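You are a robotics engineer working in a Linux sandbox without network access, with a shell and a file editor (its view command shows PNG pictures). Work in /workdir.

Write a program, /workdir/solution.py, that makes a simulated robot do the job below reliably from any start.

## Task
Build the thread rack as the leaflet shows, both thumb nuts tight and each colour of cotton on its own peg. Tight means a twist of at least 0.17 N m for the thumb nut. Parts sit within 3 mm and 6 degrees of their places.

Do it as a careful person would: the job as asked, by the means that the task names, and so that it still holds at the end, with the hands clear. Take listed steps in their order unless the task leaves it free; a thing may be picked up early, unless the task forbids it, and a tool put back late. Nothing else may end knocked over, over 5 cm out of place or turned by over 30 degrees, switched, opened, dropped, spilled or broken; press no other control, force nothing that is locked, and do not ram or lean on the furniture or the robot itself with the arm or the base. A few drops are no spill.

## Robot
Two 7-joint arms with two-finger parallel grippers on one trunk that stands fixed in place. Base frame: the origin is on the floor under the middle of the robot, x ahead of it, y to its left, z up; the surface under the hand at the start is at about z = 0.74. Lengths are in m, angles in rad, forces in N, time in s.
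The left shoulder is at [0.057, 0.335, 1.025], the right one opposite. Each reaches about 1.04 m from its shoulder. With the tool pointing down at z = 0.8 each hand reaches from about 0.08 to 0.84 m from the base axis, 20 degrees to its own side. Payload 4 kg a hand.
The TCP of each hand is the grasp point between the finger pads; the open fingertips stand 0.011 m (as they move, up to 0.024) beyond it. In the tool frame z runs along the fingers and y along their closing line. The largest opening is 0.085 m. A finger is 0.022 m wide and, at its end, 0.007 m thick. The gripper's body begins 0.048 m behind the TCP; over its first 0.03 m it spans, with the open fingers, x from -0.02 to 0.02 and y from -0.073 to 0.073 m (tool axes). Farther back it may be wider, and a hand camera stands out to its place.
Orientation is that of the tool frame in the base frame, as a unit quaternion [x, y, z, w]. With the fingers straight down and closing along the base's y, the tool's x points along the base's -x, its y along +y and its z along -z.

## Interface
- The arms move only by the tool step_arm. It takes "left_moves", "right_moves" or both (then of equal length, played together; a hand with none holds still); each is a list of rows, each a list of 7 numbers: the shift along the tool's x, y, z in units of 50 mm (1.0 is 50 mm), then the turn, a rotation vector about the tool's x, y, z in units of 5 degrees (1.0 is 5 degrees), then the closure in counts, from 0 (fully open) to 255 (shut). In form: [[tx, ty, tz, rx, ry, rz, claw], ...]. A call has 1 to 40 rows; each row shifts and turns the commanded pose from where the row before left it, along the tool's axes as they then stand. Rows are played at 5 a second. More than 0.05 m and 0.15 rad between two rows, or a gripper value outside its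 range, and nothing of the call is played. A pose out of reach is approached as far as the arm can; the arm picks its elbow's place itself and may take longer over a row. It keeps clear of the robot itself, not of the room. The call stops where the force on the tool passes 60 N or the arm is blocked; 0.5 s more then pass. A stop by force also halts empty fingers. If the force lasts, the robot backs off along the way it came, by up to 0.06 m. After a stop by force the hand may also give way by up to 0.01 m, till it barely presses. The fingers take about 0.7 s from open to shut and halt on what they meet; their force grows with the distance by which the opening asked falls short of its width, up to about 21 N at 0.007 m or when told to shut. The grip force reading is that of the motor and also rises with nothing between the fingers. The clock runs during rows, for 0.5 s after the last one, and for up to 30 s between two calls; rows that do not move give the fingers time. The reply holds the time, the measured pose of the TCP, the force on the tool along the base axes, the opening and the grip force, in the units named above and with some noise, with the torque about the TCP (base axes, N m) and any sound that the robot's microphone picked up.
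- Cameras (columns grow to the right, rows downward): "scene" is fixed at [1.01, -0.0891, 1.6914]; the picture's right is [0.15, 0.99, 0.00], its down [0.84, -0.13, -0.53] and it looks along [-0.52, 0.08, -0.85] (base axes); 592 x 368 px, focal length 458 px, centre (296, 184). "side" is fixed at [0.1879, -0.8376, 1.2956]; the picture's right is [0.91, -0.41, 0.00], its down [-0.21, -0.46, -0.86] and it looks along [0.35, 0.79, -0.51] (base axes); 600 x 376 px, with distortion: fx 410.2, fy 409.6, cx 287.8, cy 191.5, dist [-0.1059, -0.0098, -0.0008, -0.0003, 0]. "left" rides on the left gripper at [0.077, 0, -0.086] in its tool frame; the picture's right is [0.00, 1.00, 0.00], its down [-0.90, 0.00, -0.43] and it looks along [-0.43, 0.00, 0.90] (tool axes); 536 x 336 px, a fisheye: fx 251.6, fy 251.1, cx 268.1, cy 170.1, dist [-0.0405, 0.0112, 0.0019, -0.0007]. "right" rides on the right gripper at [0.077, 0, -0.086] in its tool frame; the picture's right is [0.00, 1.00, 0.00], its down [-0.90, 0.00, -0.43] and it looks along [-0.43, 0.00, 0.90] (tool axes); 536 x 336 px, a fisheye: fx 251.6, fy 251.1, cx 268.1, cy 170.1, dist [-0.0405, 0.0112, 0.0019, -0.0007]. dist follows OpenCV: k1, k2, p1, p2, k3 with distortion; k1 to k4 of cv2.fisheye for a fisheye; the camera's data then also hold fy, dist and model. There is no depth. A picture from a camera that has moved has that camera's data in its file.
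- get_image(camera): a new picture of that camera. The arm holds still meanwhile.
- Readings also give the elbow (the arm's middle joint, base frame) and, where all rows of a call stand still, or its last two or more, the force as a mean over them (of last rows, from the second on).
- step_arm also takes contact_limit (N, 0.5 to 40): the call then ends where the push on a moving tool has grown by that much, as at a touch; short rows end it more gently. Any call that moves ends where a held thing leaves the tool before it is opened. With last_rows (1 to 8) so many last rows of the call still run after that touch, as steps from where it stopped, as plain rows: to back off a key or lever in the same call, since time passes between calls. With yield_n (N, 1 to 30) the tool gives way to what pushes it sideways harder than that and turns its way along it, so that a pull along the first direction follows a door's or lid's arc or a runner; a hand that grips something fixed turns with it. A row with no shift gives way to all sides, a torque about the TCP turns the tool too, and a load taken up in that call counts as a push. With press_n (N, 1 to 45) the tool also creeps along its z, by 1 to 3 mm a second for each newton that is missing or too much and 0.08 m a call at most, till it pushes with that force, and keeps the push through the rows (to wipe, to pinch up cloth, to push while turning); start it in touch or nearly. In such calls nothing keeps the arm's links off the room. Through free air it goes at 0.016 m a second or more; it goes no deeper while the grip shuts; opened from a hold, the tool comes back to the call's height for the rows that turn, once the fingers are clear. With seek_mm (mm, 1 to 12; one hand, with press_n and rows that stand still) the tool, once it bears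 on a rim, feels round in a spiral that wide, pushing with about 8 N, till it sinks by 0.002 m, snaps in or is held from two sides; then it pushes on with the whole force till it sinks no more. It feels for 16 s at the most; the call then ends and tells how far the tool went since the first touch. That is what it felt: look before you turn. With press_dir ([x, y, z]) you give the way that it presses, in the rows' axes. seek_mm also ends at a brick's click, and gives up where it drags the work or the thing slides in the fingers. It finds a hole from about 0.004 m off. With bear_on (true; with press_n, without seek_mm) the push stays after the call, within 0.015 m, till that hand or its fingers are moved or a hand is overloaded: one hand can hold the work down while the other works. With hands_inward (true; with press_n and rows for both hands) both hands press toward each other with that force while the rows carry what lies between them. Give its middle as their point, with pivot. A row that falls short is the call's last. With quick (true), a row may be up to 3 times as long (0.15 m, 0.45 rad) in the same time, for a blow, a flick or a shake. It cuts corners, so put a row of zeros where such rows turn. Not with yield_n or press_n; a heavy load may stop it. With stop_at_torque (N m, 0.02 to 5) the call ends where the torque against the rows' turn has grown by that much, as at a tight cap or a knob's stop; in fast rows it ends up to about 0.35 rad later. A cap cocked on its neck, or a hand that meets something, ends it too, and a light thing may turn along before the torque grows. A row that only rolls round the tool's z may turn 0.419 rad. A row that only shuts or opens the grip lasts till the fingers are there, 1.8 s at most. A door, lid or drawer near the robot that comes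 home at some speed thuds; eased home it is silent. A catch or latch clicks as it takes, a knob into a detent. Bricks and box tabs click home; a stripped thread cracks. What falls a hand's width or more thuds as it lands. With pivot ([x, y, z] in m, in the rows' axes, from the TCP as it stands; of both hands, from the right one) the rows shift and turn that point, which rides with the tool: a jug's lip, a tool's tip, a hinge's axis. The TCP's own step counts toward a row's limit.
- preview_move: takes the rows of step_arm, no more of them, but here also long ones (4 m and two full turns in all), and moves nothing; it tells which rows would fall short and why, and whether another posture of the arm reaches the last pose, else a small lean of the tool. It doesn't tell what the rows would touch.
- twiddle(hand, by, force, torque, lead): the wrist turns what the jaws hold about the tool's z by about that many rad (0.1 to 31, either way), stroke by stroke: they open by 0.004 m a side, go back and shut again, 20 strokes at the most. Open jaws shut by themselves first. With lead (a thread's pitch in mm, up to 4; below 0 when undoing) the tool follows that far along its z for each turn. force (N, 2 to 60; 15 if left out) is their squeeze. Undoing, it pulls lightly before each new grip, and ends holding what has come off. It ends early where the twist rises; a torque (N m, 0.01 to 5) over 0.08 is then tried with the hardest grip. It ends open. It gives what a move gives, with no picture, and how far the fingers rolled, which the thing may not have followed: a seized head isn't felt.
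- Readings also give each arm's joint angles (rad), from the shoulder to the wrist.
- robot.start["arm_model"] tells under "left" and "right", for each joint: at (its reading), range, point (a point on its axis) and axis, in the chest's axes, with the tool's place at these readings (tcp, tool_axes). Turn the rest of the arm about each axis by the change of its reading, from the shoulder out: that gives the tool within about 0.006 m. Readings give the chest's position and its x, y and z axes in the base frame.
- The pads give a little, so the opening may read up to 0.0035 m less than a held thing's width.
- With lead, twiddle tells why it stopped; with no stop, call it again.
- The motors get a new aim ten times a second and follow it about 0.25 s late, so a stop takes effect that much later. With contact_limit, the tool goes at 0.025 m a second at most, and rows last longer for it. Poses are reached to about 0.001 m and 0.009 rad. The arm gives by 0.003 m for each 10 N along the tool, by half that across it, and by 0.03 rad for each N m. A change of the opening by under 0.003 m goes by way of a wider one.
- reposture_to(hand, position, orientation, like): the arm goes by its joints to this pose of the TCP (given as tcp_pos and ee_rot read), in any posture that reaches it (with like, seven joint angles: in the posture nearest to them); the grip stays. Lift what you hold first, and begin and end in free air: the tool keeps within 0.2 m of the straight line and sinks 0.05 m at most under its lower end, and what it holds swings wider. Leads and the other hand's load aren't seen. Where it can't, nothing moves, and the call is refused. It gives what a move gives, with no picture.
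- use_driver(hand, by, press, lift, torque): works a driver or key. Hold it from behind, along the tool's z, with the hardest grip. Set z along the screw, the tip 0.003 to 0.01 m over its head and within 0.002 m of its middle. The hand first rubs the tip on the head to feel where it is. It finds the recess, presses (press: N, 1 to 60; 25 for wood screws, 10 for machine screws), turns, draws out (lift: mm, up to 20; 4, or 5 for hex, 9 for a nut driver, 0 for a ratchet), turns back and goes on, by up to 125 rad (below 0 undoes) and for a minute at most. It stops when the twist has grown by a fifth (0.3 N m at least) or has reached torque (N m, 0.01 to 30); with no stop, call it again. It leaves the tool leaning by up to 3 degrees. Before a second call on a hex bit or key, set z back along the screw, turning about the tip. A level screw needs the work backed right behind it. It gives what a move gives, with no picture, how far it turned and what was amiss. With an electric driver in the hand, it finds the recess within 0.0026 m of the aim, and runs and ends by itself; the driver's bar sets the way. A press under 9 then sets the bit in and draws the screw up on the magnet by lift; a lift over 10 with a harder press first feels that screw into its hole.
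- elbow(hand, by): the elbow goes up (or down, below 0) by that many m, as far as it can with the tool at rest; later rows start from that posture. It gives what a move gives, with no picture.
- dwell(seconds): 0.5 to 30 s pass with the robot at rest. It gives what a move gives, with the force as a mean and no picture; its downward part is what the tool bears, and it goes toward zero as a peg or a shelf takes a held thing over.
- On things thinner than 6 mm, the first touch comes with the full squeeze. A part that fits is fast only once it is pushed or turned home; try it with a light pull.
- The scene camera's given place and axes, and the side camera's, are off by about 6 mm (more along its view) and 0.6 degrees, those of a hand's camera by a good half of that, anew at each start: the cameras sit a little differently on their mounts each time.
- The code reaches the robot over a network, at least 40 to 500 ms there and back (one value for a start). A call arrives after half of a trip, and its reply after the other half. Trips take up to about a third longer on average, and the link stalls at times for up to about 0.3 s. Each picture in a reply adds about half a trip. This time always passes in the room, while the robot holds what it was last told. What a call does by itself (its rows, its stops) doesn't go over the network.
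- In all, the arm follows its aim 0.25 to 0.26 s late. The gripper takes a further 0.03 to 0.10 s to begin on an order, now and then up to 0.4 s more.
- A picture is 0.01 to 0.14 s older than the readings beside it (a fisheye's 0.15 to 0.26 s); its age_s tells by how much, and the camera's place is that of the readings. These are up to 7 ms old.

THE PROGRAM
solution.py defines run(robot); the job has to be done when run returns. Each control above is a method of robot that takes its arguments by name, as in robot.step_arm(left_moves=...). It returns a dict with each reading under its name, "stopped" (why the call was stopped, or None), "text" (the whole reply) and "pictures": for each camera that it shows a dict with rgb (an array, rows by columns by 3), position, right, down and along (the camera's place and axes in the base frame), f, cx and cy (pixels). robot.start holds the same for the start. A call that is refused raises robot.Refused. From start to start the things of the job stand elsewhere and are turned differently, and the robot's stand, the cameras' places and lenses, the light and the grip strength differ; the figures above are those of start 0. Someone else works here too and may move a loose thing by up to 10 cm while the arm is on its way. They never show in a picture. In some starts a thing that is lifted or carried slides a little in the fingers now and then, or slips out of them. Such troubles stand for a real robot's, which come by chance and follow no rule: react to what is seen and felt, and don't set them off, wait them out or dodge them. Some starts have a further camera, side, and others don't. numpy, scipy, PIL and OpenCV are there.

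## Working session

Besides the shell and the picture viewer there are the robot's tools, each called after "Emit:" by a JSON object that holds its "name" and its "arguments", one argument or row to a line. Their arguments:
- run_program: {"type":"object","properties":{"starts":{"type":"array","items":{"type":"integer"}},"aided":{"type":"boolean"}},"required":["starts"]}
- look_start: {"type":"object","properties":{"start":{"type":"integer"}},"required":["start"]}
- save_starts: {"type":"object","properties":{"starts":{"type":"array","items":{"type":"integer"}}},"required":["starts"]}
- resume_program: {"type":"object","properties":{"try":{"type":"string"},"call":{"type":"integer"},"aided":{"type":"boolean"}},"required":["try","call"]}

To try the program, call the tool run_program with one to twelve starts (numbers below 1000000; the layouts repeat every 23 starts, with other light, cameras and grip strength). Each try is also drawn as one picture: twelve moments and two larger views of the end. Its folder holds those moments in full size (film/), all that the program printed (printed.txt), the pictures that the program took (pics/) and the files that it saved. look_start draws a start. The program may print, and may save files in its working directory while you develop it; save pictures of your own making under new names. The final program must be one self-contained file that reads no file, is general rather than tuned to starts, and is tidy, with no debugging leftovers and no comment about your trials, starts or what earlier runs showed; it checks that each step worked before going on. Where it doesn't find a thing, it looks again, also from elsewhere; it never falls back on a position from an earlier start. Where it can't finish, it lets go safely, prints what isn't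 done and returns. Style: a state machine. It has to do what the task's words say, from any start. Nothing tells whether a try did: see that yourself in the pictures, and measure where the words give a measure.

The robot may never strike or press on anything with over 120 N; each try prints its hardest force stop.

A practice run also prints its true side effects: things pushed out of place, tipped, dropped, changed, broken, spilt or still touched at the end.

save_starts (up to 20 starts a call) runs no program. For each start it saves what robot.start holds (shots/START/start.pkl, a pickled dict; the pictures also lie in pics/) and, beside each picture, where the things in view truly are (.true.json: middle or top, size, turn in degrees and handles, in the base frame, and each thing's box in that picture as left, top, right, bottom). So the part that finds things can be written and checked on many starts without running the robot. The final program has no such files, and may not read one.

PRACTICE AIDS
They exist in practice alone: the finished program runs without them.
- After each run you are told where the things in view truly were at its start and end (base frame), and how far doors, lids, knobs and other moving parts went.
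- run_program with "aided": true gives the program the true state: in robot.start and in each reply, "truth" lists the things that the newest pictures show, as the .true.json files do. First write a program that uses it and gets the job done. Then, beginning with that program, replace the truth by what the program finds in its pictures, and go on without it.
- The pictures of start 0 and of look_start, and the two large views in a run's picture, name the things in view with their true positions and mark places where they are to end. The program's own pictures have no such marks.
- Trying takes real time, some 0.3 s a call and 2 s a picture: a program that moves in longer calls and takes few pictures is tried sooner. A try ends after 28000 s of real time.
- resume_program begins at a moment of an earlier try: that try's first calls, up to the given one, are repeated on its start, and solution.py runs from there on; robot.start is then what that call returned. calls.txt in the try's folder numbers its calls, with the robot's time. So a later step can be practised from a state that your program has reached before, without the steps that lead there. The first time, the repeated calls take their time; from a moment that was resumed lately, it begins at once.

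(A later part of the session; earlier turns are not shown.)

```bash
cd /workdir && cat src/00_head.py src/01_dbg.py src/10_solids.py src/20_parts.py
```

```text
"""Builds the thread rack of the leaflet with two arms.

The hand cameras are calibrated on the holes of the kit, every part is found by fitting its
model to the edges in the pictures, and every grasp is chosen for reach and clearance.
A state machine (class Job) takes the leaflet's steps in order and checks each one.
"""
import functools
import itertools
from dataclasses import dataclass

import cv2
import numpy as np
from scipy import ndimage
from scipy.linalg import block_diag
from scipy.optimize import least_squares, linear_sum_assignment
from scipy.spatial import Delaunay
from scipy.spatial.transform import Rotation

cv2.setNumThreads(1)

MM = 0.001
X, Y, Z = np.eye(3)


class Trouble(Exception):
    """A step did not work out; the state machine decides how to go on."""


class Blocked(Trouble):
    """A hand cannot get where it should; nothing has been touched."""


class Missing(Trouble):
    """No part that could serve is known."""


# ---------------------------------------------------------------- geometry

def unit(v):
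    v = np.asarray(v, float)
    return v / np.maximum(np.linalg.norm(v, axis=-1, keepdims=True), 1e-12)


def frame(origin=(0, 0, 0), axes=None):
    pose = np.eye(4)
    pose[:3, 3] = origin
    if axes is not None:
        pose[:3, :3] = axes
    return pose


def turn(vector):
    return frame(axes=cv2.Rodrigues(np.asarray(vector, float))[0])


def frame_zx(origin, z, x):
    """The pose with this z axis whose x axis is nearest to x."""
    z = unit(z)
    y = unit(np.cross(z, x))
    return frame(origin, np.column_stack([np.cross(y, z), y, z]))


def level_frame(origin, yaw):
    return frame(origin) @ turn(yaw * Z)


def inverse(pose):
    return frame(-pose[:3, :3].T @ pose[:3, 3], pose[:3, :3].T)


def apply(pose, points):
    return np.asarray(points) @ pose[:3, :3].T + pose[:3, 3]


def shifted(pose, by):
    return frame(pose[:3, 3] + by, pose[:3, :3])


def rotation_vector(pose):
    return Rotation.from_matrix(pose[:3, :3]).as_rotvec()


def gap(a, b):
    """Distance and angle between two poses."""
    cosine = (np.trace(a[:3, :3].T @ b[:3, :3]) - 1) / 2
    return np.linalg.norm(a[:3, 3] - b[:3, 3]), np.arccos(np.clip(cosine, -1, 1))


def between(a, b, share):
    pose = a @ turn(share * rotation_vector(inverse(a) @ b))
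    pose[:3, 3] = a[:3, 3] + share * (b[:3, 3] - a[:3, 3])
    return pose


def heading(angle):
    return np.array([np.cos(angle), np.sin(angle), 0.0])


def yaw_of(pose):
    return np.arctan2(pose[1, 0], pose[0, 0])


def tilt_of(pose):
    return np.arccos(np.clip(pose[2, 2], -1, 1))


def wrapped(angle):
    return (angle + np.pi) % (2 * np.pi) - np.pi


def across(direction):
    """Some unit vector at right angles to the direction."""
    return unit(np.cross(direction, X if abs(direction[0]) < 0.8 else Y))


def orientations(tilts, bearings, rolls):
    """Orientations whose z leans from straight down by the tilts."""
    return np.array([turn(tilt * heading(2 * np.pi * bearing / bearings)) @ turn(np.pi * Y)
                     @ turn(2 * np.pi * roll / rolls * Z)
                     for tilt in tilts for bearing in range(bearings if tilt else 1) for roll in range(rolls)])
np.set_printoptions(precision=1, suppress=True, linewidth=250)  # DBG
CLOCK = [0, 0, 0]  # DBG
def note(*words):  # DBG
    print("%6.1f c%d p%d" % tuple(CLOCK), *[("%.2f" % w if isinstance(w, (float, np.floating)) else w) for w in words], file=open("notes.txt", "a"))  # DBG
def deviation(a, b, axes=np.eye(4), shape=None):  # DBG
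    middle = np.zeros(3) if shape is None else shape.middle  # DBG
    return np.r_[(apply(b, middle) - apply(a, middle)) @ axes[:3, :3] / MM, np.degrees(rotation_vector(b @ inverse(a))) @ axes[:3, :3]]  # DBG

# ---------------------------------------------------------------- solids

@dataclass
class Solid:
    """A box, or a cylinder along its own z; a domed one shows no rim at its top."""
    pose: np.ndarray
    half: np.ndarray
    round: bool = False
    domed: bool = False

    def moved(self, pose):
        return Solid(pose @ self.pose, self.half, self.round)

    def corners(self):
        if self.round:
            ring = [heading(angle) for angle in np.arange(12) * np.pi / 6]
            return apply(self.pose, [(point + end * Z) * self.half for point in ring for end in (-1, 1)])
        return apply(self.pose, np.array(list(itertools.product((-1, 1), repeat=3))) * self.half)

    def balls(self):
        """Balls (x, y, z, radius) that fill it, and its corners as balls of no size."""
        radius = self.half.min()
        spans = [np.linspace(radius - half, half - radius, 1 + int(np.ceil(1.2 * (half - radius) / radius - 0.05)))
                 for half in self.half]
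        centres = apply(self.pose, list(itertools.product(*spans)))
        corners = self.corners()[:0 if self.round and radius < 4 * MM else None]
        return np.vstack([np.c_[centres, np.full(len(centres), radius)], np.c_[corners, np.zeros(len(corners))]])


def box(xs, ys, zs):
    """A box from its ranges in millimetres."""
    ranges = np.sort(np.array([xs, ys, zs], float), axis=1) * MM
    return Solid(frame(ranges.mean(axis=1)), (ranges[:, 1] - ranges[:, 0]) / 2)


def rod(x, y, zs, diameter, domed=False):
    """An upright cylinder, in millimetres."""
    radius = diameter / 2
    solid = box((x - radius, x + radius), (y - radius, y + radius), zs)
    return Solid(solid.pose, solid.half, True, domed)


def strut(start, end, width, thickness):
    """A link between two points (y, z), in millimetres."""
    start, end = np.r_[0, start] * MM, np.r_[0, end] * MM
    half = np.array([width * MM, thickness * MM, np.linalg.norm(end - start) + thickness * MM]) / 2
    return Solid(frame_zx((start + end) / 2, end - start, X), half)


class Solids:
    """Many solids, for questions of distance and of sight."""

    def __init__(self, solids):
        self.axes = np.array([solid.pose[:3, :3] for solid in solids]).reshape(-1, 3, 3)
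        self.centres = np.array([solid.pose[:3, 3] for solid in solids]).reshape(-1, 3)
        self.half = np.array([solid.half for solid in solids]).reshape(-1, 3)
        self.round = np.array([solid.round for solid in solids], bool)
        self.extent = np.einsum("nij,nj->ni", np.abs(self.axes), self.half)

    def distance(self, balls, within=0.04):
        """The gap between each ball (x, y, z, radius) and the nearest solid, up to a limit."""
        result = np.full(len(balls), within)
        low, high = balls[:, :3] - balls[:, 3:] - within, balls[:, :3] + balls[:, 3:] + within
        near = np.all((self.centres + self.extent > low.min(0)) & (self.centres - self.extent < high.max(0)), axis=1)
        order = np.argsort(low[:, 2])
        low, high = low[order].T.copy(), high[order].T.copy()
        for index in np.flatnonzero(near):
            least, most = self.centres[index] - self.extent[index], self.centres[index] + self.extent[index]
            end = np.searchsorted(low[2], most[2])
            close = order[:end][(low[0, :end] < most[0]) & (high[0, :end] > least[0])
                                & (low[1, :end] < most[1]) & (high[1, :end] > least[1])]
            if not len(close):
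                continue
            local = (balls[close, :3] - self.centres[index]) @ self.axes[index]
            beyond = np.abs(local) - self.half[index]
            if self.round[index]:
                beyond = np.c_[np.hypot(local[:, 0], local[:, 1]) - self.half[index, 0], beyond[:, 2]]
            signed = np.linalg.norm(np.maximum(beyond, 0), axis=1) + np.minimum(beyond.max(axis=1), 0)
            result[close] = np.minimum(result[close], signed - balls[close, 3])
        return result

    def hide(self, eye, points, grow=-0.15 * MM):
        """Which points cannot be seen from the eye."""
        rays, towards = unit(points - eye), self.centres - eye
        ranges = np.linalg.norm(points - eye, axis=1)
        along = rays @ towards.T
        size = np.linalg.norm(self.half, axis=1) + 2 * max(grow, 0)
        ray, solid = np.nonzero((np.sum(towards ** 2, axis=1) - along ** 2 < size ** 2)
                                & (along - size < ranges[:, None]))
        start = np.einsum("ni,nij->nj", -towards, self.axes)[solid]
        step = np.einsum("ni,nij->nj", rays[ray], self.axes[solid]) + 1e-12
        half = self.half[solid] + grow
        first, second = (-half - start) / step, (half - start) / step
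        enter, leave = np.minimum(first, second).max(axis=1), np.maximum(first, second).min(axis=1)
        flat = np.sum(step[:, :2] ** 2, axis=1)
        middle = -np.sum(start[:, :2] * step[:, :2], axis=1) / flat
        chord = middle ** 2 - (np.sum(start[:, :2] ** 2, axis=1) - half[:, 0] ** 2) / flat
        chord = np.where(self.round[solid], np.sign(chord) * np.sqrt(np.abs(chord)), np.inf)
        enter, leave = np.maximum(enter, middle - chord), np.minimum(leave, middle + chord)
        hidden = np.zeros(len(points), bool)
        hidden[ray[(enter < leave) & (leave > 0) & (enter < ranges[ray])]] = True
        return hidden


def as_balls(points):
    return np.c_[points, np.zeros(len(points))]


# ---------------------------------------------------------------- the hand

def fingertip(opening):
    """How far the fingertips stand beyond the tool's point."""
    return np.sqrt(0.05715 ** 2 - (opening / 2 - 0.0049) ** 2) - 0.0324


def finger_solids(opening):
    half, tip = opening / 2 / MM, fingertip(opening) / MM
    knuckle = (58 + 0.1 * half, -64 - 0.55 * half)
    finger = [box((-11, 11), (half, half + 7.5), (tip - 38, tip)),
              box((-14, 14), (half, half + 14), (tip - 50, tip - 36)),
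              strut((half + 8, tip - 47), (half + 24, tip - 51), 28, 14),
              strut((half + 24, tip - 51), knuckle, 24, 14),
              strut((half + 8, tip - 47), (13, -78), 39, 14)]
    return finger + [solid.moved(turn(np.pi * Z)) for solid in finger]


PALM = [box((-16, 16), (-40, 40), (-100, -58))]
HOUSING = [rod(0, 0, (-300, -95), 78), box((-56, -30), (-20, 20), (-120, -84)),
           box((65, 100), (-15, 15), (-114, -82)), box((35, 80), (-45, 45), (-170, -128))]


@functools.lru_cache(maxsize=None)
def hand_balls(millimetres):
    """Balls for the hand at this opening, with more to spare the farther they are from the fingertips."""
    balls = np.vstack([solid.balls() for solid in finger_solids(millimetres * MM) + PALM + HOUSING])
    balls[:, 3] += np.clip(-0.06 * balls[:, 2], 0, 5 * MM)
    return balls


# ---------------------------------------------------------------- the kit

class Shape:
    """A kind of thing: its solids, the edges that it shows and the ways in which it can lie."""

    def __init__(self, name, solids, holes=(), spacing=6, turns=1, two_ended=False):
        self.name, self.solids, self.turns = name, solids, turns
        self.body = Solids(solids)
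        self.corners = np.vstack([solid.corners() for solid in solids])
        self.middle = (self.corners.min(axis=0) + self.corners.max(axis=0)) / 2
        self.size = np.linalg.norm(self.corners - self.middle, axis=1).max()
        self.symmetries = [turn(2 * np.pi * index / turns * Z) for index in range(turns)]
        if two_ended:
            flip = frame(self.middle) @ turn(np.pi * X) @ frame(-self.middle)
            self.symmetries += [flip @ symmetry for symmetry in self.symmetries]
        self.symmetries = np.array(self.symmetries)
        edges, flanks = [], []
        for solid in solids:
            if solid.round:
                centre, (radius, _, half) = solid.pose[:3, 3], solid.half
                edges += [self.rim(centre + end * half * Z, radius) for end in ((-1,) if solid.domed else (-1, 1))]
                flanks += [[*(centre + height * Z), radius, side] for height in self.spread(half, min(spacing, 4) * MM)
                           for side in (-1, 1) if height < half - solid.domed * radius]
            else:
                edges += self.box_edges(solid, spacing * MM)
        edges = np.vstack(edges)
        holes = [self.rim(np.array(hole[:3]) * MM, hole[3] / 2 * MM) for hole in holes]
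        self.edges = np.vstack([edges[self.is_crease(edges)], *holes])
        self.flanks = np.array(flanks).reshape(-1, 5)

    def balls(self):
        return np.vstack([solid.balls() for solid in self.solids])

    def core(self):
        """Points spread through the inside."""
        low, high = self.corners.min(axis=0), self.corners.max(axis=0)
        points = np.array(list(itertools.product(*[middle + self.spread(half, max(half / 6, 4 * MM))
                                                   for middle, half in zip(self.middle, (high - low) / 2)])))
        return np.vstack([points[self.body.distance(as_balls(points)) < 0], self.body.centres])

    @staticmethod
    def spread(half, spacing):
        count = max(1, int(round(2 * half / spacing)))
        return (np.arange(count) + 0.5) / count * 2 * half - half

    @staticmethod
    def rim(centre, radius):
        """Rows of point, direction and outward normal round a level circle."""
        count = 12 if radius < 5 * MM else 24
        outward = np.array([heading(angle) for angle in (np.arange(count) + 0.5) * 2 * np.pi / count])
        return np.c_[centre + radius * outward, np.cross(Z, outward), outward]

    def box_edges(self, solid, spacing):
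        edges = []
        for along, first, second in ((X, Y, Z), (Y, Z, X), (Z, X, Y)):
            if along @ solid.half < 1.5 * MM:
                continue
            for one, other in itertools.product((-1, 1), repeat=2):
                corner = solid.pose[:3, 3] + (one * first + other * second) * solid.half
                edges.append([[*(corner + at * along), *along, *first]
                              for at in self.spread(along @ solid.half, spacing)])
        return edges

    def is_crease(self, edges):
        """True edges have one or three of the four quarters round them filled."""
        points, normal = edges[:, :3], edges[:, 6:]
        other = np.cross(edges[:, 3:6], normal)
        filled = sum(self.body.distance(as_balls(points + 0.1 * MM * (a * normal + b * other))) < 0
                     for a, b in itertools.product((-1, 1), repeat=2))
        return filled % 2 == 1

    def outline(self, eye):
        """Points and directions of the edges and outlines that show from the eye, in own axes."""
        axis, radius, side = self.flanks[:, :3], self.flanks[:, 3:4], self.flanks[:, 4:]
        towards = (eye - axis) * [1, 1, 0]
        share = radius / np.maximum(np.linalg.norm(towards, axis=1, keepdims=True), 1e-9)
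        sideways = side * np.sqrt(np.maximum(1 - share ** 2, 0)) * np.cross(Z, unit(towards))
        flanks = (axis + radius * (share * unit(towards) + sideways))[share[:, 0] < 0.5]
        points = np.vstack([self.edges[:, :3], flanks])
        directions = np.vstack([self.edges[:, 3:6], np.tile(Z, (len(flanks), 1))])
        shown = ~self.body.hide(eye, points)
        return points[shown], directions[shown]

    def resting(self, pose, level):
        """The pose moved up or down until the lowest point is at this level."""
        return shifted(pose, (level - apply(pose, self.corners)[:, 2].min()) * Z)


@dataclass(eq=False)
class Thing:
    shape: Shape
    pose: np.ndarray
    score: float = 0.0
    seen: int = 0
    colour: str = ""
    placed: bool = False

    @property
    def centre(self):
        return apply(self.pose, self.shape.middle)

    @property
    def solids(self):
        return [solid.moved(self.pose) for solid in self.shape.solids]

    def __str__(self):
        return f"{self.colour} {self.shape.name}".strip()


TABLE, BOARD_HEIGHT = 0.74, 16 * MM
STEPS = ((-66, 30), (-14, 58), (38, 86))
KIT_SLOTS = (67.5, 124.5)
PEGS = (-66, -22, 22, 66)
SLOT_X, SLOT_FLOOR, SLOT_TOP = 100, 12, 22
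STUD_Y, POST_TOP, STUD_TOP = 78, 160, 181
RAIL_TOP, PEG_TOP, DOWEL, BAR_TOP = 12, 38, 19, 10
NUT_HEAD = (6.5, 17.3)

BASE = Shape("base", [
    box((-120, 120), (-100, 100), (0, SLOT_FLOOR)), box((-94.5, 94.5), (-100, 100), (SLOT_FLOOR, SLOT_TOP)),
    *[box((s * 105.5, s * 120), (-100, 100), (SLOT_FLOOR, SLOT_TOP)) for s in (-1, 1)],
    *[box((s * 94.5, s * 105.5), (t * 90.5, t * 100), (SLOT_FLOOR, SLOT_TOP)) for s in (-1, 1) for t in (-1, 1)],
    box((-85, 85), (-60, 90), (SLOT_TOP, 26)), box((-35, 35), (-98, -84), (SLOT_TOP, 22.6))], spacing=9)
BOARD = Shape("board", [box((-150, 150), (-120, 120), (0, 16))], spacing=10, turns=2)
SLOTTED = Shape("slotted board", [
    box((-150, 150), (-120, 120), (0, 6)), *[box((-150, 150), (t * 90.5, t * 120), (6, 16)) for t in (-1, 1)],
    *[box(span, (-90.5, 90.5), (6, 16)) for span in ((-150, 61.5), (73.5, 118.5), (130.5, 150))]], spacing=10)
PINS = Shape("board's pins", [rod(x, y, (16, 26), 5.6) for x in (6, 64, 122) for y in (-87, -29, 29, 87)])
SIDE = Shape("side", [
    *[box((-5, 5), span, (0, top)) for span, (_, top) in zip(((-90, -40), (-40, 12), (12, 66)), STEPS)],
    box((-5, 5), (66, 90), (0, POST_TOP)),
    *[rod(0, y, (top, top + DOWEL), 5.6, True) for y, top in STEPS], rod(0, STUD_Y, (POST_TOP, STUD_TOP), 5.7)])
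RAIL = Shape("rail", [box((-110, 110), (-17, 17), (0, RAIL_TOP)),
                      *[rod(x, 0, (RAIL_TOP, PEG_TOP), 5.6, True) for x in PEGS]],
             holes=[(x, 0, z, 7) for x in (-SLOT_X, SLOT_X) for z in (0, RAIL_TOP)], spacing=7, turns=2)
BAR = Shape("tie bar", [box((-114, 114), (-11, 11), (0, BAR_TOP))],
            holes=[(x, 0, z, 7) for x in (-SLOT_X, SLOT_X) for z in (0, BAR_TOP)], turns=2, two_ended=True)
REEL = Shape("reel", [rod(0, 0, (0, 5), 26), rod(0, 0, (5, 35), 25.2), rod(0, 0, (35, 40), 26)],
             holes=[(0, 0, z, 7.2) for z in (0, 40)], turns=24, two_ended=True)
NUT = Shape("thumb nut", [rod(0, 0, (0, NUT_HEAD[0]), 15.6), rod(0, 0, NUT_HEAD, 26)], holes=[(0, 0, 0, 5.8)], turns=24)
LEAFLET = Shape("leaflet", [box((-210, 210), (0, 297), (-1, 0))], spacing=12)


def lying(shape, ways, heights):
    """Poses from turns about x and y (degrees) and heights of the lowest point (millimetres)."""
    return [shape.resting(turn(np.radians(pitch) * Y) @ turn(np.radians(roll) * X), TABLE + height * MM)
            for roll, pitch in ways for height in heights]


UPRIGHT, ON_EDGE, UPSIDE_DOWN = [(0, 0)], [(90, 0)], [(180, 0)]
LEVELS = (0, 16, 26)
RESTS = {
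    BASE: lying(BASE, UPRIGHT, [0]),
    BOARD: lying(BOARD, UPRIGHT, [0]),
    LEAFLET: lying(LEAFLET, [(60, 0)], [4]),
    SIDE: lying(SIDE, UPRIGHT, (6, 12, *LEVELS)) + lying(SIDE, [(0, 90), (0, -90)], (*LEVELS, 8)),
    RAIL: lying(RAIL, UPRIGHT, (16, 0)) + lying(RAIL, [(0, 6), (27, 0), (14, 0), (12, 5), (-12, 5), (42, 0)], [0])
    + lying(RAIL, UPRIGHT, [26]) + lying(RAIL, [(90, 0), (135, 0)], LEVELS),
    BAR: lying(BAR, UPRIGHT, (16, 0, 26)) + lying(BAR, [(0, 7), (30, 0), (0, 3), (90, 0)], (0, 16)),
    REEL: lying(REEL, UPRIGHT + ON_EDGE, LEVELS) + lying(REEL, [(55, 0), (72, 0), (30, 0)], (0, 16)),
    NUT: lying(NUT, UPRIGHT + UPSIDE_DOWN, LEVELS) + lying(NUT, [(135, 0), (45, 0), (90, 0)], (0, 16)),
}
```

```bash
cd /workdir && cat src/30_vision.py src/32_search.py; cat dev/logs.py dev/tr.py dev/cl.py dev/vt.py dev/ed.py
```

```text
# ---------------------------------------------------------------- pictures

MOUNT = frame_zx((0.077, 0, -0.086), (-0.43, 0, 0.9028), Y)


class Camera:
    """A hand camera; its mount and the colour that it gives to the boards are learnt from its pictures."""

    def __init__(self):
        self.mount, self.board = MOUNT, None


class View:
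    """One picture of a hand camera."""

    def __init__(self, picture, camera, opening):
        left, _, right = np.linalg.svd(np.array([picture["right"], picture["down"], picture["along"]]).T)
        self.tool = frame(picture["position"], left @ right) @ inverse(MOUNT)
        self.camera, self.rgb = camera, np.ascontiguousarray(picture["rgb"], np.uint8)
        self.focal = np.array([picture["f"], picture.get("fy", picture["f"])])
        self.centre = np.array([picture["cx"], picture["cy"]])
        self.lens = [*picture["dist"][::-1], 1.0]
        self.fingers, self.load = Solids(finger_solids(opening) + PALM), Solids([])

    @property
    def pose(self):
        return self.tool @ self.camera.mount

    def project(self, points):
        pose = self.pose
        local = (points - pose[:3, 3]) @ pose[:3, :3]
        radius = np.hypot(local[..., 0], local[..., 1]) + 1e-12
        angle = np.minimum(np.arctan2(radius, local[..., 2]), 1.5)
        scale = angle * np.polyval(self.lens, angle ** 2) / radius
        return local[..., :2] * scale[..., None] * self.focal + self.centre

    def free(self):
        """The pixels inside the lens's circle that the hand and its load leave free."""
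        (height, width), stride = self.rgb.shape[:2], 4
        pixels = np.stack(np.meshgrid(np.arange(0, width, stride), np.arange(0, height, stride)), -1) + stride / 2
        plane = ((pixels - self.centre) / self.focal).reshape(-1, 2)
        bent = np.linalg.norm(plane, axis=1)
        angles = np.linspace(0, 1.5, 60)
        angle = np.interp(bent, angles * np.polyval(self.lens, angles ** 2), angles)
        far = apply(self.camera.mount, np.c_[unit(plane) * np.sin(angle)[:, None], np.cos(angle)])
        eye = self.camera.mount[:3, 3]
        free = (bent * self.focal[0] < width / 2 - 8) & ~self.fingers.hide(eye, far, 4 * MM)
        free &= ~self.load.hide(eye, far, 2 * MM)
        return cv2.resize(free.reshape(pixels.shape[:2]).astype(np.uint8), (width, height),
                          interpolation=cv2.INTER_NEAREST)

    def sample(self, pixels, image=None):
        image = self.rgb if image is None else image
        return cv2.remap(image, pixels.astype(np.float32), None, cv2.INTER_LINEAR)

    def frames(self, pixels, margin=5):
        """Whether the pixels lie inside the picture and the lens's circle."""
        height, width = self.rgb.shape[:2]
        return ((np.linalg.norm(pixels - self.centre, axis=-1) < width / 2 - 4 - margin)
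                & (pixels[..., 1] > margin) & (pixels[..., 1] < height - 1 - margin))

    def shows(self, points, hiders=None):
        eye = self.pose[:3, 3]
        local, own_eye = apply(inverse(self.tool), points), self.camera.mount[:3, 3]
        shown = self.frames(self.project(points)) & ~self.fingers.hide(own_eye, local, 1 * MM)
        shown &= ~self.load.hide(own_eye, local, 1.5 * MM)
        return shown if hiders is None else shown & ~hiders.hide(eye, points)


# ---------------------------------------------------------------- fitting a model to edges

PEAKS = 4


class Trace:
    """The edges that one picture shows near the outline of one thing."""

    def __init__(self, view, thing, hiders, reach):
        self.view, self.thing = view, thing
        pose = view.pose
        eye = pose[:3, 3]
        points, directions = thing.shape.outline(apply(inverse(thing.pose), eye))
        points, directions = apply(thing.pose, points), directions @ thing.pose[:3, :3].T
        sideways = np.cross(unit(points - eye), directions)
        keep = view.shows(points, hiders) & (np.linalg.norm(sideways, axis=1) > 0.3)
        points, directions, sideways = points[keep], directions[keep], unit(sideways[keep])
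        self.points, self.count = points, len(points)
        if not self.count:
            return
        self.pixels = view.project(points)
        tangent = unit(view.project(points + 1e-5 * directions) - self.pixels)
        self.normal = tangent[:, ::-1] * [-1, 1]
        rate = np.sum((view.project(points + 1e-5 * sideways) - self.pixels) * self.normal, axis=1) / 1e-5
        self.pull = rate[:, None] * sideways
        self.find_peaks(tangent, reach)

    def by_thing(self, centre):
        """How far each point moves in the picture as the thing shifts, or turns about the centre."""
        return np.c_[self.pull, np.cross(self.points - centre, self.pull)]

    def by_camera(self):
        pose = self.view.pose
        return -self.by_thing(pose[:3, 3]) @ np.kron(np.eye(2), pose[:3, :3])

    def find_peaks(self, tangent, reach):
        """The strongest steps of colour across each point of the outline, to a part of a pixel."""
        offsets = np.arange(-reach - 2, reach + 2.1, 0.5)
        line = self.pixels[:, None] + offsets[:, None] * self.normal[:, None]
        lanes = [self.view.sample(line + lane * tangent[:, None]).astype(np.float32) for lane in (-1, 0, 1)]
        profile = sum(lanes) / 3
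        step = np.linalg.norm(ndimage.gaussian_filter1d(profile, 1.3, axis=1, order=1), axis=2) * 2
        slant = np.linalg.norm(ndimage.gaussian_filter1d(lanes[2] - lanes[0], 1.3, axis=1), axis=2) / 2
        level = ndimage.uniform_filter1d(profile.mean(axis=2), 7, axis=1) + 25
        before, here, after = step[:, 2:-4], step[:, 3:-3], step[:, 4:-2]
        contrast = np.maximum(here - slant[:, 3:-3], 0) / level[:, 3:-3] * ((here > before) & (here >= after))
        exact = offsets[3:-3] + 0.25 * (before - after) / np.minimum(before - 2 * here + after, -1e-6)
        best = np.argsort(-contrast, axis=1)[:, :PEAKS]
        contrast = np.take_along_axis(contrast, best, axis=1)
        self.offsets = np.clip(np.take_along_axis(exact, best, axis=1), -reach - 2, reach + 2)
        self.strength = contrast ** 2 / (contrast ** 2 + 0.05 ** 2)


def hiders_of(thing, others):
    return Solids([solid for other in others if other is not thing
                   and np.linalg.norm(other.centre - thing.centre) < other.shape.size + thing.shape.size + 0.15
                   for solid in other.solids])


def traces_of(thing, views, others, reach):
    hiders = hiders_of(thing, others)
    traces = [Trace(view, thing, hiders, reach) for view in views]
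    return [trace for trace in traces if trace.count >= 5]


def nudge(things, centre, change):
    """Moves things by a small shift and a small turn about the centre."""
    for thing in things:
        thing.pose = frame(centre + change[:3]) @ turn(change[3:]) @ frame(-centre) @ thing.pose


def descend(slopes, traces, prior, so_far, reach):
    """The change that draws the outlines on to the edges, which are weighed ever more sharply; and its score."""
    offsets, strength = np.vstack([trace.offsets for trace in traces]), np.vstack([trace.strength for trace in traces])
    change = np.zeros(slopes.shape[1])
    for blur in np.geomspace(reach / 2, max(reach / 5, 0.55), 10):
        belief = strength * np.exp(-0.5 * ((offsets - (slopes @ change)[:, None]) / blur) ** 2)
        belief /= (belief.sum(axis=1, keepdims=True) + 0.15) * max(blur, 1.0) ** 2
        change = np.linalg.solve(slopes.T @ (slopes * belief.sum(axis=1, keepdims=True)) + prior,
                                 slopes.T @ np.sum(belief * offsets, axis=1) - prior @ so_far)
    support = strength * np.exp(-0.5 * ((offsets - (slopes @ change)[:, None]) / 0.8) ** 2)
    return change, float(support.max(axis=1).sum() / (len(support) + 10))


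def leeway(millimetres, radians, pose=np.eye(4), centre=None):
    """A prior that allows such shifts along, and turns about, the pose's axes; for changes about the centre."""
    lever = np.zeros(3) if centre is None else pose[:3, 3] - centre
    to_own = np.kron(np.eye(2), pose[:3, :3].T) @ np.block([[np.eye(3), np.cross(np.eye(3), lever).T],
                                                            [np.zeros((3, 3)), np.eye(3)]])
    return to_own.T @ np.diag(1 / np.r_[np.array(millimetres) * MM, radians] ** 2) @ to_own


FREE = leeway((10, 10, 10), (0.3, 0.3, 0.3))
LEVEL = leeway((10, 10, 1e-3), (1e-5, 1e-5, 0.3))


def fit(thing, views, others=(), prior=FREE, reaches=(6, 3, 2), riders=()):
    """Fits the thing's pose, with what rides on it, to the pictures, and scores how well they bear it out."""
    so_far, thing.score, thing.seen = np.zeros(6), 0.0, 0
    for reach in reaches:
        traces = [trace for part in (thing, *riders) for trace in traces_of(part, views, others, reach)]
        if not traces:
            break
        centre = thing.centre
        slopes = np.vstack([trace.by_thing(centre) for trace in traces])
        change, thing.score = descend(slopes, traces, prior, so_far, reach)
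        nudge((thing, *riders), centre, change)
        so_far, thing.seen = so_far + change, len(slopes)
    return thing


def adjust(things, views, others=(), reaches=(3, 2, 2)):
    """Fits the things' poses and the cameras' mounts together."""
    cameras = list({id(view.camera): view.camera for view in views}.values())
    size = 6 * (len(things) + len(cameras))
    prior = block_diag(*[LEVEL if thing.shape in (BASE, BOARD) else FREE for thing in things], *[FREE] * len(cameras))
    for reach in reaches:
        traces = [trace for thing in things for trace in traces_of(thing, views, others, reach)]
        slopes = np.zeros((sum(trace.count for trace in traces), size))
        row = 0
        for trace in traces:
            own, lens = things.index(trace.thing), len(things) + cameras.index(trace.view.camera)
            slopes[row:row + trace.count, 6 * own:6 * own + 6] = trace.by_thing(trace.thing.centre)
            slopes[row:row + trace.count, 6 * lens:6 * lens + 6] = trace.by_camera()
            row += trace.count
        change = descend(slopes, traces, prior, np.zeros(size), reach)[0].reshape(-1, 6)
        for thing, part in zip(things, change):
            nudge([thing], thing.centre, part)
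        for camera, part in zip(cameras, change[len(things):]):
            camera.mount = camera.mount @ frame(part[:3]) @ turn(part[3:])


# ---------------------------------------------------------------- searching

LOGARITHM = np.log(np.arange(256) + 25).astype(np.float32)
LAYER, BINS = 4 * MM, 8


class Sweep:
    """The edges of many pictures laid on level planes: they add up only at their true height."""

    def __init__(self, views, area, pitch=2 * MM):
        self.views, self.pitch, self.layers = views, pitch, {}
        self.cells = 8 * np.ceil(area.half[:2] / pitch / 4).astype(int)
        self.origin = area.pose @ frame([*(-self.cells * pitch / 2), -area.pose[2, 3]])

    def laid(self, view, height):
        """The part of the plane that a view covers: its window, its edges and their weight."""
        eye = apply(inverse(self.origin), view.pose[:3, 3])
        above = eye[2] - height
        first = np.clip(np.floor((eye[:2] - 2 * above) / self.pitch / 8), 0, self.cells // 8).astype(int)
        last = np.clip(np.ceil((eye[:2] + 2 * above) / self.pitch / 8), 0, self.cells // 8).astype(int)
        if above < 0.05 or np.any(last <= first):
            return None
        xs, ys = ((8 * np.arange(first[k] - 1, last[k] + 1) + 3.5) * self.pitch for k in (0, 1))
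        points = np.stack([*np.meshgrid(xs, ys, indexing="ij"), np.full((len(xs), len(ys)), height)], axis=-1)
        distance = np.linalg.norm(points - eye, axis=-1)
        coarse = np.dstack([view.project(apply(self.origin, points)), above ** 2 / (distance ** 2 + 0.15 ** 2) ** 2 / 6])
        fine = cv2.resize(coarse.astype(np.float32), None, fx=8, fy=8, interpolation=cv2.INTER_LINEAR)[8:-8, 8:-8]
        pixels = np.ascontiguousarray(fine[..., :2])
        weight = cv2.erode(view.sample(pixels, view.free), np.ones((3, 3), np.uint8)) * fine[..., 2]
        image = cv2.GaussianBlur(cv2.LUT(view.sample(pixels), LOGARITHM), (3, 3), 0.6)
        dx, dy = cv2.Scharr(image, -1, 0, 1, scale=1 / 32), cv2.Scharr(image, -1, 1, 0, scale=1 / 32)
        ones = np.ones((1, 3), np.float32)
        cosine, sine = cv2.transform(dx * dx - dy * dy, ones), cv2.transform(2 * dx * dy, ones)
        scale = weight / (cv2.magnitude(cosine, sine) + 0.07 ** 2)
        return np.s_[8 * first[0]:8 * last[0], 8 * first[1]:8 * last[1]], cosine * scale, sine * scale, weight

    def layer(self, index):
        """For each direction across an edge, how clearly the plane shows one (-7 to 7)."""
        if index not in self.layers:
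            sums = np.zeros((3, *self.cells), np.float32)
            for view in self.views:
                window, *maps = self.laid(view, TABLE + index * LAYER) or (None,)
                for total, part in zip(sums, maps):
                    total[window] += part
            cosine, sine = 7 * sums[:2] / (sums[2] + 0.1)
            self.layers[index] = np.array([np.rint(np.cos(angle) * cosine + np.sin(angle) * sine)
                                           for angle in 2 * np.pi * np.arange(BINS) / BINS], np.int8)
        return self.layers[index]

    def match(self, points, directions):
        """The mean evidence for these edges, for each shift of them that keeps their middle in the area."""
        cells = np.rint(points[:, :2] / self.pitch).astype(int).tolist()
        layers = np.rint((points[:, 2] - TABLE) / LAYER).astype(int).tolist()
        bins = (np.rint(np.arctan2(directions[:, 0], -directions[:, 1]) / np.pi * BINS).astype(int) % BINS).tolist()
        total, (rows, columns) = np.zeros(self.cells, np.int16), self.cells
        for first in range(0, len(cells), 18):
            part = np.zeros(self.cells, np.int8)
            for (x, y), layer, direction in itertools.islice(zip(cells, layers, bins), first, first + 18):
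                if abs(x) < rows and abs(y) < columns:
                    part[max(-x, 0):rows - max(x, 0), max(-y, 0):columns - max(y, 0)] += \
                        self.layer(layer)[direction, max(x, 0):rows + min(x, 0), max(y, 0):columns + min(y, 0)]
            total += part
        return total

    def propose(self, shape, rest, count):
        """The best poses of a shape that lies in this way, whatever its place and heading."""
        rest = shifted(rest, -apply(rest, shape.middle) * [1, 1, 0])
        points, directions = shape.outline(apply(inverse(rest), [1e-3, 2e-3, 50]))
        points, directions = apply(rest, points), directions @ rest[:3, :3].T
        usable = (np.abs(directions[:, 2]) < 0.9) & (points[:, 2] > TABLE + 3 * MM)
        lengthwise = np.abs(directions[:, 0]) > 0.7
        groups = [np.flatnonzero(usable & kind) for kind in (lengthwise, ~lengthwise)]
        chosen = np.concatenate([np.resize(group[spread_out(points[group] * [1, 1, 0], 36, MM)], 36)
                                 for group in groups if len(group)])
        points, directions = points[chosen], directions[chosen]
        circle = 2 * np.pi / (shape.turns if abs(rest[2, 2]) > 0.999 else 1)
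        steps = 1 if circle < 1 else int(np.ceil(circle * shape.size / self.pitch / 1.8))
        best, yaws = np.full(self.cells, -1, np.int16), np.zeros(self.cells, np.float32)
        for yaw in np.arange(steps) * circle / steps:
            axes = turn(yaw * Z)[:3, :3]
            total = self.match(points @ axes.T, directions @ axes.T)
            np.putmask(yaws, total > best, yaw)
            np.maximum(best, total, out=best)
        smooth = cv2.GaussianBlur(best.astype(np.float32), (3, 3), 0.4)
        peaks = np.argwhere((smooth == cv2.dilate(smooth, np.ones((7, 7), np.uint8))) & (best > 0))
        peaks = peaks[np.argsort(-best[tuple(peaks.T)])[:count]]
        return [Thing(shape, self.origin @ level_frame([*(peak * self.pitch), 0], yaws[tuple(peak)]) @ rest)
                for peak in peaks]


def spread_out(points, count, spacing):
    """Indices of up to so many points that lie well apart."""
    chosen, distance = [], np.full(len(points), np.inf)
    while len(chosen) < count and distance.max() > spacing:
        chosen.append(np.argmax(distance))
        distance = np.minimum(distance, np.linalg.norm(points - points[chosen[-1]], axis=1))
    return np.array(chosen)

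import pickle,glob
def log(run):
    p=glob.glob(f'/workdir/runs/{run}*/log.pkl')[0]; out=[]
    with open(p,'rb') as f:
        while True:
            try: out.append(pickle.load(f))
            except EOFError: return out
def views_of(run,cams=None):
    import sol
    cams=cams or {'left':sol.Camera(),'right':sol.Camera()}; V=[]; last=None
    for name,kw,r,dt in log(run):
        if name=='get_image':
            h=kw['camera']
            if h in cams: V.append(sol.View(r['pictures'][h],cams[h],last[h+'_opening'])); V[-1].hand=h; V[-1].truth=r.get('truth')
        elif 'time_s' in r: last=r
    return cams,V
def states(run):
    out=[]
    with open(glob.glob(f'/workdir/runs/{run}*/states.pkl')[0],'rb') as f:
        while True:
            try: out.append(pickle.load(f))
            except EOFError: return out
def job_at(run,call,robot=None):
    """the job as it was at the last state change at or before this call"""
    import sol
    return sol.restore([s for s in states(run) if s[0]<=call][-1][3],robot)
def view_at(L,job,call):
    import sol
    n,kw,r,_=L[call]; h=kw['camera']; last=[x[2] for x in L[:call] if h+'_opening' in x[2]][-1]
    return sol.View(r['pictures'][h],[x for x in job.rig.hands if x.name==h][0].camera,last[h+'_opening'])
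# tr.py RUN [pattern] [before] [after] : notes round each trouble
import sys,re,glob
run=sys.argv[1]; pat=sys.argv[2] if len(sys.argv)>2 else 'TROUBLE'; b=int(sys.argv[3]) if len(sys.argv)>3 else 5; a=int(sys.argv[4]) if len(sys.argv)>4 else 0; mx=int(sys.argv[5]) if len(sys.argv)>5 else 3
for d in sorted(glob.glob('/workdir/runs/%s*'%run)):
    L=[l for l in open(d+'/notes.txt').read().split('\n')]; n=0
    for i,l in enumerate(L):
        if re.search(pat,l) and n<mx:
            n+=1; print('---',d.split('/')[-1])
            for x in L[max(i-b,0):i+a+1]: print(re.sub(r'\[ ','[',re.sub(r'  +',' ',x))[:200])
# cl.py RUN a b : calls a..b of a log, briefly
import sys,pickle,glob,numpy as np
def calls(run,a,b):
    with open(glob.glob('/workdir/runs/%s/log.pkl'%run)[0],'rb') as f:
        for i in range(b+1):
            try: x=pickle.load(f)
            except EOFError: return
            if i>=a: yield i,x
if __name__=='__main__':
  for i,(n,kw,r,dt) in calls(sys.argv[1],int(sys.argv[2]),int(sys.argv[3])):
    if n=='get_image': print(i,'pic',kw['camera']); continue
    h=kw.get('hand') or ('left' if 'left_moves' in kw else 'right'); rows=kw.get(h+'_moves',[])
    if 'refused' in r: print(i,n,r); continue
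    print(i,n,h,len(rows),{k:v for k,v in kw.items() if 'moves' not in k and k not in('hand','like','position','orientation')},'t',r['time_s'],np.round(r[h+'_tcp_pos'],4).tolist(),'F',r[h+'_force'],'o',r[h+'_opening'],'q',np.round(r[h+'_joint angles'],2).tolist(),(r['stopped'] or '')[:110], '|'+' / '.join(l for l in r['text'].split('\n') if not l.startswith(('left_','right_','chest','time','left joints','right joints')))[:250] if '-t' in sys.argv else '')
import sys,glob,json,time,re; sys.path.insert(0,'/workdir/dev'); sys.path.insert(0,'/workdir')
from sol import *
import sol
from cam import load
from truth import things as true_things
np.set_printoptions(precision=4,suppress=True,linewidth=200)
def from_truth(t):
    n=t['name']; sh=BASE if 'base' in n else SIDE if 'side' in n else BAR if 'bar' in n else REEL
    p=level_frame([*t['centre'][:2],t['foot_top_z'][0]],np.radians(t['yaw']))
    return Thing(sh,p,colour=n.split()[0] if sh is REEL else '')
def desc(t): return '%-12s c %s yaw %7.2f tilt %6.2f low %.4f score %.2f'%(t,t.centre,np.degrees(yaw_of(t.pose)),np.degrees(tilt_of(t.pose)),apply(t.pose,t.shape.corners)[:,2].min(),t.score)
def draw(view,things,s=3,others=None,crop=None,gain=1.3,mask=False):
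    im=np.clip(view.rgb[...,::-1]*float(gain),0,255).astype(np.uint8)
    if mask: im[view.free==0]=im[view.free==0]//2+np.uint8([60,0,0])
    im=cv2.resize(im,None,fx=s,fy=s,interpolation=cv2.INTER_CUBIC)
    for t in things:
        for tr in traces_of(t,[view],things if others is None else others,2):
            for p,q in zip((tr.pixels+0.5)*s-0.5,np.max(tr.strength*np.exp(-.5*(tr.offsets/.8)**2),axis=1)):
                cv2.circle(im,(int(p[0]*16),int(p[1]*16)),int(16*max(1,s/3)),(0,255,0) if q>0.4 else (0,0,255),-1,cv2.LINE_AA,4)
    if crop is not None:
        c,r=crop; uv=(view.project(np.array(c))+0.5)*s; r=int(r*s); im=cv2.getRectSubPix(im,(2*r,2*r),tuple(float(x) for x in uv))
    return im
def grid(ims,cols,out='/workdir/v/a.png'):
    ims=list(ims)
    while len(ims)%cols: ims.append(np.zeros_like(ims[0]))
    cv2.imwrite(out,np.vstack([np.hstack(ims[i:i+cols]) for i in range(0,len(ims),cols)]))
def edge_report(pairs,others,minn=8):
    from collections import defaultdict
    D=defaultdict(list)
    for t,views in pairs:
      for tr in traces_of(t,views,others,4):
        loc=apply(inverse(t.pose),tr.points)/MM; pull=tr.pull@t.pose[:3,:3]*MM
        k=np.argmax(tr.strength*np.exp(-.5*(tr.offsets/2.5)**2),1); i=np.arange(len(k)); off=tr.offsets[i,k]; st=tr.strength[i,k]
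        E=t.shape.edges
        for p,g,o,s in zip(loc,pull,off,st):
            j=np.argmin(np.linalg.norm(E[:,:3]/MM-p,axis=1))
            if s<0.4 or np.linalg.norm(E[j,:3]/MM-p)>0.01: continue
            ax=np.argmax(np.abs(E[j,3:6]))
            if abs(E[j,3+ax])<0.9999: continue
            D[tuple('*' if a==ax else round(float(p[a]),1) for a in range(3))].append((*g,o))
    for key in sorted(D,key=str):
        A=np.array(D[key])
        if len(A)<minn: continue
        w=np.ones(len(A))
        for it in range(8):
            x=np.linalg.solve((A[:,:3].T*w)@A[:,:3]+np.eye(3)*0.3,(A[:,:3].T*w)@A[:,3]); r=A[:,3]-A[:,:3]@x; w=1/(1+(r/0.5)**2)
        print(key,len(A),x.round(2),round(float(np.median(abs(r))),2))
SHAPES={s.name:s for s in (SLOTTED,PINS,BASE,BOARD,LEAFLET,SIDE,RAIL,BAR,REEL,NUT)}
def cached(s):
    import pickle
    c,V,F=pickle.load(open(f'/workdir/dev/cache/{s}.pkl','rb')); return c,V,[Thing(SHAPES[n],p) for n,p in F]
def ortho(V,pose,xs,ys,pitch=0.001,power=12):
    a=np.arange(*xs,pitch); b=np.arange(*ys,pitch)[::-1]; A,B=np.meshgrid(a,b); P=apply(pose,np.dstack([A,B,0*A])); tot=0; W=0
    for v in V:
        uv=v.project(P); e=v.pose[:3,3]; d=np.linalg.norm(P-e,axis=-1); w=(np.abs((e-pose[:3,3])@pose[:3,2])/d*0.3/d)**power*v.sample(uv,v.free)
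        tot=tot+w[...,None]*v.sample(uv); W=W+w
    return np.clip(1.25*tot/(W[...,None]+1e-30),0,255).astype(np.uint8)[...,::-1].copy()
def cached_all(s):
    import pickle
    c,V,_=cached(s); K=[Thing(SHAPES[n],p) for n,p in pickle.load(open(f'/workdir/dev/cache/{s}_all.pkl','rb'))]; tt=true_things(s)
    for t in K:
        if t.shape is REEL:
            x=min(tt,key=lambda x:np.linalg.norm(np.array(x['centre'])-t.centre)); t.colour=x['name'].split()[0] if np.linalg.norm(np.array(x['centre'])-t.centre)<.01 else 'none'
    return c,V,K
def round_report(pairs,minn=10):
    from collections import defaultdict
    D=defaultdict(list)
    for t,views,others in pairs:
      sh=t.shape; rods=[(s.pose[0,3]/MM,s.pose[1,3]/MM) for s in sh.solids if s.round]+([(-100,0),(100,0)] if sh in (RAIL,BAR) else [])
      for tr in traces_of(t,views,others,3):
        loc=apply(inverse(t.pose),tr.points)/MM; pull=tr.pull@t.pose[:3,:3]*MM
        k=np.argmax(tr.strength*np.exp(-.5*(tr.offsets/1.5)**2),1); i=np.arange(len(k)); off=tr.offsets[i,k]; st=tr.strength[i,k]
        for p,g,o,s in zip(loc,pull,off,st):
            c=min(rods,key=lambda c:np.hypot(p[0]-c[0],p[1]-c[1])); d=np.r_[p[:2]-c,0]; r=np.linalg.norm(d)
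            if s<0.5 or r>(14 if sh.turns==24 else 4): continue
            rim=np.linalg.norm(sh.edges[:,:3]/MM-p,axis=1).min()<0.01
            D[(round(c[0],1),round(c[1],1),round(2*r,1),round(p[2],1) if rim else -1)].append((2*0.5*g@d/r,g[0],g[1],g[2],o))
    for key in sorted(D):
        A=np.array(D[key])
        if len(A)<minn: continue
        w=np.ones(len(A))
        for it in range(8):
            x=np.linalg.solve((A[:,:4].T*w)@A[:,:4]+np.eye(4)*0.3,(A[:,:4].T*w)@A[:,4]); r=A[:,4]-A[:,:4]@x; w=1/(1+(r/0.5)**2)
        print('  ',tuple(map(float,key)),len(A),'d_dia %.2f dx %.2f dy %.2f dz %.2f'%(2*x[0],*x[1:]),round(float(np.median(abs(r))),2))
def sub(f,a,b,n=1):
    f='/workdir/src/'+[x for x in __import__('os').listdir('/workdir/src') if x.startswith(f)][0]
    s=open(f).read(); assert s.count(a)>=1,(f,a); open(f,'w').write(s.replace(a,b) if n==0 else s.replace(a,b,n))
def between(f,a,b,new):
    """replaces from the start of a up to (not including) b"""
    f='/workdir/src/'+[x for x in __import__('os').listdir('/workdir/src') if x.startswith(f)][0]
    s=open(f).read(); i=s.index(a); j=len(s) if b is None else s.index(b,i+1); open(f,'w').write(s[:i]+new+s[j:])
```

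```bash
cd /workdir && ls runs | tail -14; grep -v "refit\|astray\|locate\|hold" runs/019_start39/notes.txt | cut -c1-220 | sed 's/  */ /g' | head -70
```

```text
018_start5
018_start9
019_start23
019_start24
019_start29
019_start31
019_start32
019_start35
019_start39
019_start40
019_start41
019_start42
019_start44
019_start45
 0.0 c0 p0 == unfold base cpu 1
 19.7 c4 p0 == look_round base cpu 1
 53.1 c26 p10 == survey base cpu 7
 186.6 c108 p50 confirm side 0.53 0.53 712 [-0.1 -0.1 0. -0. 0. 0.1]
 186.6 c108 p50 confirm side 0.62 0.62 758 [ 0.1 -0.2 -0. 0. 0. 0. ]
 186.6 c108 p50 found rail 3 [(0.79, [774, -173, 775], 0), (0.78, [923, -119, 775], 0), (0.76, [873, -160, 775], 0)]
 186.6 c108 p50 found tie bar 1 [(0.76, [569, 447, 757], 6)]
 186.6 c108 p50 found reel 12 [(0.72, [411, 411, 760], 0), (0.7, [401, 291, 776], 0), (0.7, [367, 355, 760], 0), (0.69, [397, 204, 776], 0), (0.68, [338, 188, 760], 0), (0.68, [498, 58, 760], 0), (0.64, [558, -22, 760], 
 186.6 c108 p50 found thumb nut 2 [(0.63, [630, 302, 764], 0), (0.63, [562, 241, 764], 0)]
 186.6 c108 p50 == look_closer base cpu 24
 207.5 c112 p52 confirm side 0.53 0.53 712 [ 0. -0. 0. -0. 0. 0.]
 207.5 c112 p52 confirm side 0.62 0.62 758 [ 0. -0. -0. 0. 0. 0.]
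 207.5 c112 p52 confirm rail 0.76 0.76 594 [ 0.1 0. -0. 0. 0. 0.1]
 207.5 c112 p52 confirm rail 0.76 0.76 580 [-0.1 0. 0. 0. 0. 0. ]
 207.5 c112 p52 confirm rail 0.73 0.73 631 [ 0.1 0.1 -0. 0. 0. -0. ]
 207.5 c112 p52 confirm reel 0.67 0.67 376 [-0.2 -0.2 0. 0. 0. 0. ]
 207.5 c112 p52 confirm reel 0.71 0.71 379 [ 0.1 -0.1 0. 0. 0. 0. ]
 207.5 c112 p52 confirm reel 0.69 0.69 360 [-0. -0. 0. 0. 0. 0.]
 207.5 c112 p52 confirm reel 0.68 0.68 376 [ 0. -0.1 0. 0. 0. -0. ]
 207.5 c112 p52 confirm reel 0.71 0.71 413 [ 0.1 -0. 0. 0. 0. -0. ]
 207.5 c112 p52 confirm reel 0.69 0.69 372 [ 0.1 0. -0. -0. 0. -0. ]
 207.5 c112 p52 confirm reel 0.62 0.62 395 [-0. -0.2 0. -0. 0. 0. ]
 207.5 c112 p52 confirm reel 0.55 0.55 360 [ 0. -0.2 -0. 0. -0. -0. ]
 207.5 c112 p52 confirm reel 0.59 0.59 328 [ 0.1 0.1 0. 0. -0. -0. ]
 207.5 c112 p52 confirm reel 0.57 0.57 400 [-0.1 -0.2 0. 0. 0. 0. ]
 207.5 c112 p52 confirm reel 0.58 0.58 389 [-0.1 0. 0. -0. 0. 0. ]
 207.5 c112 p52 confirm reel 0.61 0.61 299 [ 0. -0. 0. 0. 0. -0.]
 207.5 c112 p52 confirm thumb nut 0.66 0.66 156 [-0.1 0.1 -0. -0. -0. -0. ]
 207.5 c112 p52 confirm thumb nut 0.58 0.58 143 [ 0.2 -0.3 -0. 0. 0. 0. ]
 207.5 c112 p52 found tie bar 1 [(0.76, [569, 447, 757], 6)]
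 207.5 c112 p52 == choose base cpu 27
 207.5 c112 p52 == plan left side cpu 27
 207.5 c112 p52 plan left side right 10.39 pitch 75.23 grip [ 12. 67.9 139.2] from [972.6 -80.9 836.6] stop None
 207.5 c112 p52 == pick left side cpu 28
 227.9 c117 p53 confirm side 0.57 0.58 109 [-0.5 -0.6 -0. -0. 0. 0.6]
 230.6 c118 p53 down None [-1.4 -0.9 -0.1 -0.1 0.1 -0. ] [-0.5 -0.2 0.4]
 231.9 c119 p53 homed [ 0.2 0.3 -0.3 -0.1 0.1 -0.1] [0. 0.4 0.8]
 233.1 c120 p53 shut 24.90 [ 0.1 -0.1 0. ]
 235.3 c121 p53 TROUBLE the side did not come up
 235.3 c121 p53 == search_near left side cpu 28
 256.4 c135 p60 confirm side 0.49 0.49 428 [-0.3 0.7 -0. -0. -0. -0. ]
 256.4 c135 p60 found side 1 []
 256.4 c135 p60 == search_all left side cpu 35
 332.4 c192 p88 confirm side 0.49 0.49 593 [-0.1 -0.2 0. -0. -0. 0. ]
 332.4 c192 p88 found side 1 [(0.34, [325, 174, 830], 8)]
 332.4 c192 p88 == choose left side cpu 66
 332.4 c192 p88 == plan left side cpu 66
 332.4 c192 p88 plan left side left 3.18 pitch 8.57 grip [ 0. 78. 150.7] from [325.6 174.6 830.2] stop [456.6 226.6 756. ]
 332.4 c192 p88 == pick left side cpu 75
 366.8 c194 p89 confirm side 0.32 0.16 187 [-0. -0.4 -0. -0. 0. 0.3]
 369.7 c195 p89 down None [-0.8 2.2 -0.1 -0.3 -0.2 -0.2] [0.2 0. 0. ]
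 371.2 c196 p89 homed [ 0.5 -1.1 0.4 0.3 0.1 -0.2] [-0.1 0.6 -0.4]
 372.4 c197 p89 shut 0.00 [ 0. 0. -0.1]
 375.7 c199 p89 TROUBLE the side could not be grasped
 375.7 c199 p89 == search_near left side cpu 75
 391.0 c213 p96 confirm teal reel 0.70 0.70 166 [-0.1 -0. -0. 0. 0. -0. ]
 391.0 c213 p96 confirm blue reel 0.81 0.81 149 [ 0.3 -0.1 -0. -0. 0. 0. ]
 391.0 c213 p96 found side 1 []
 391.0 c213 p96 == search_all left side cpu 83
 464.2 c270 p124 confirm side 0.57 0.57 364 [-0.1 0.1 -0. -0. 0. -0.1]
 464.2 c270 p124 confirm teal reel 0.70 0.70 166 [-0. 0. -0. 0. 0. -0.]
 464.2 c270 p124 confirm blue reel 0.81 0.81 149 [ 0. -0. -0. -0. 0. 0.]
 464.2 c270 p124 found side 1 []
 464.2 c270 p124 == choose left side cpu 111
 464.2 c270 p124 == plan left side cpu 111
 464.2 c270 p124 plan left side right 10.13 pitch 85.33 grip [ 14.8 71.7 136.4] from [1016.9 -44.9 836.6] stop [635.8 -17.7 740. ]
 464.2 c270 p124 == pick left side cpu 114
 499.1 c273 p125 confirm side 0.43 0.44 87 [-0.1 -0.6 -0. 0. 0. 0.1]
 503.4 c275 p125 down None [-0.7 -0.2 -0.8 0.1 0.1 -0.1] [-0.4 -0.2 0.3]
 504.5 c276 p125 shut 26.30 [ 0.3 -0.1 -0.1]
```

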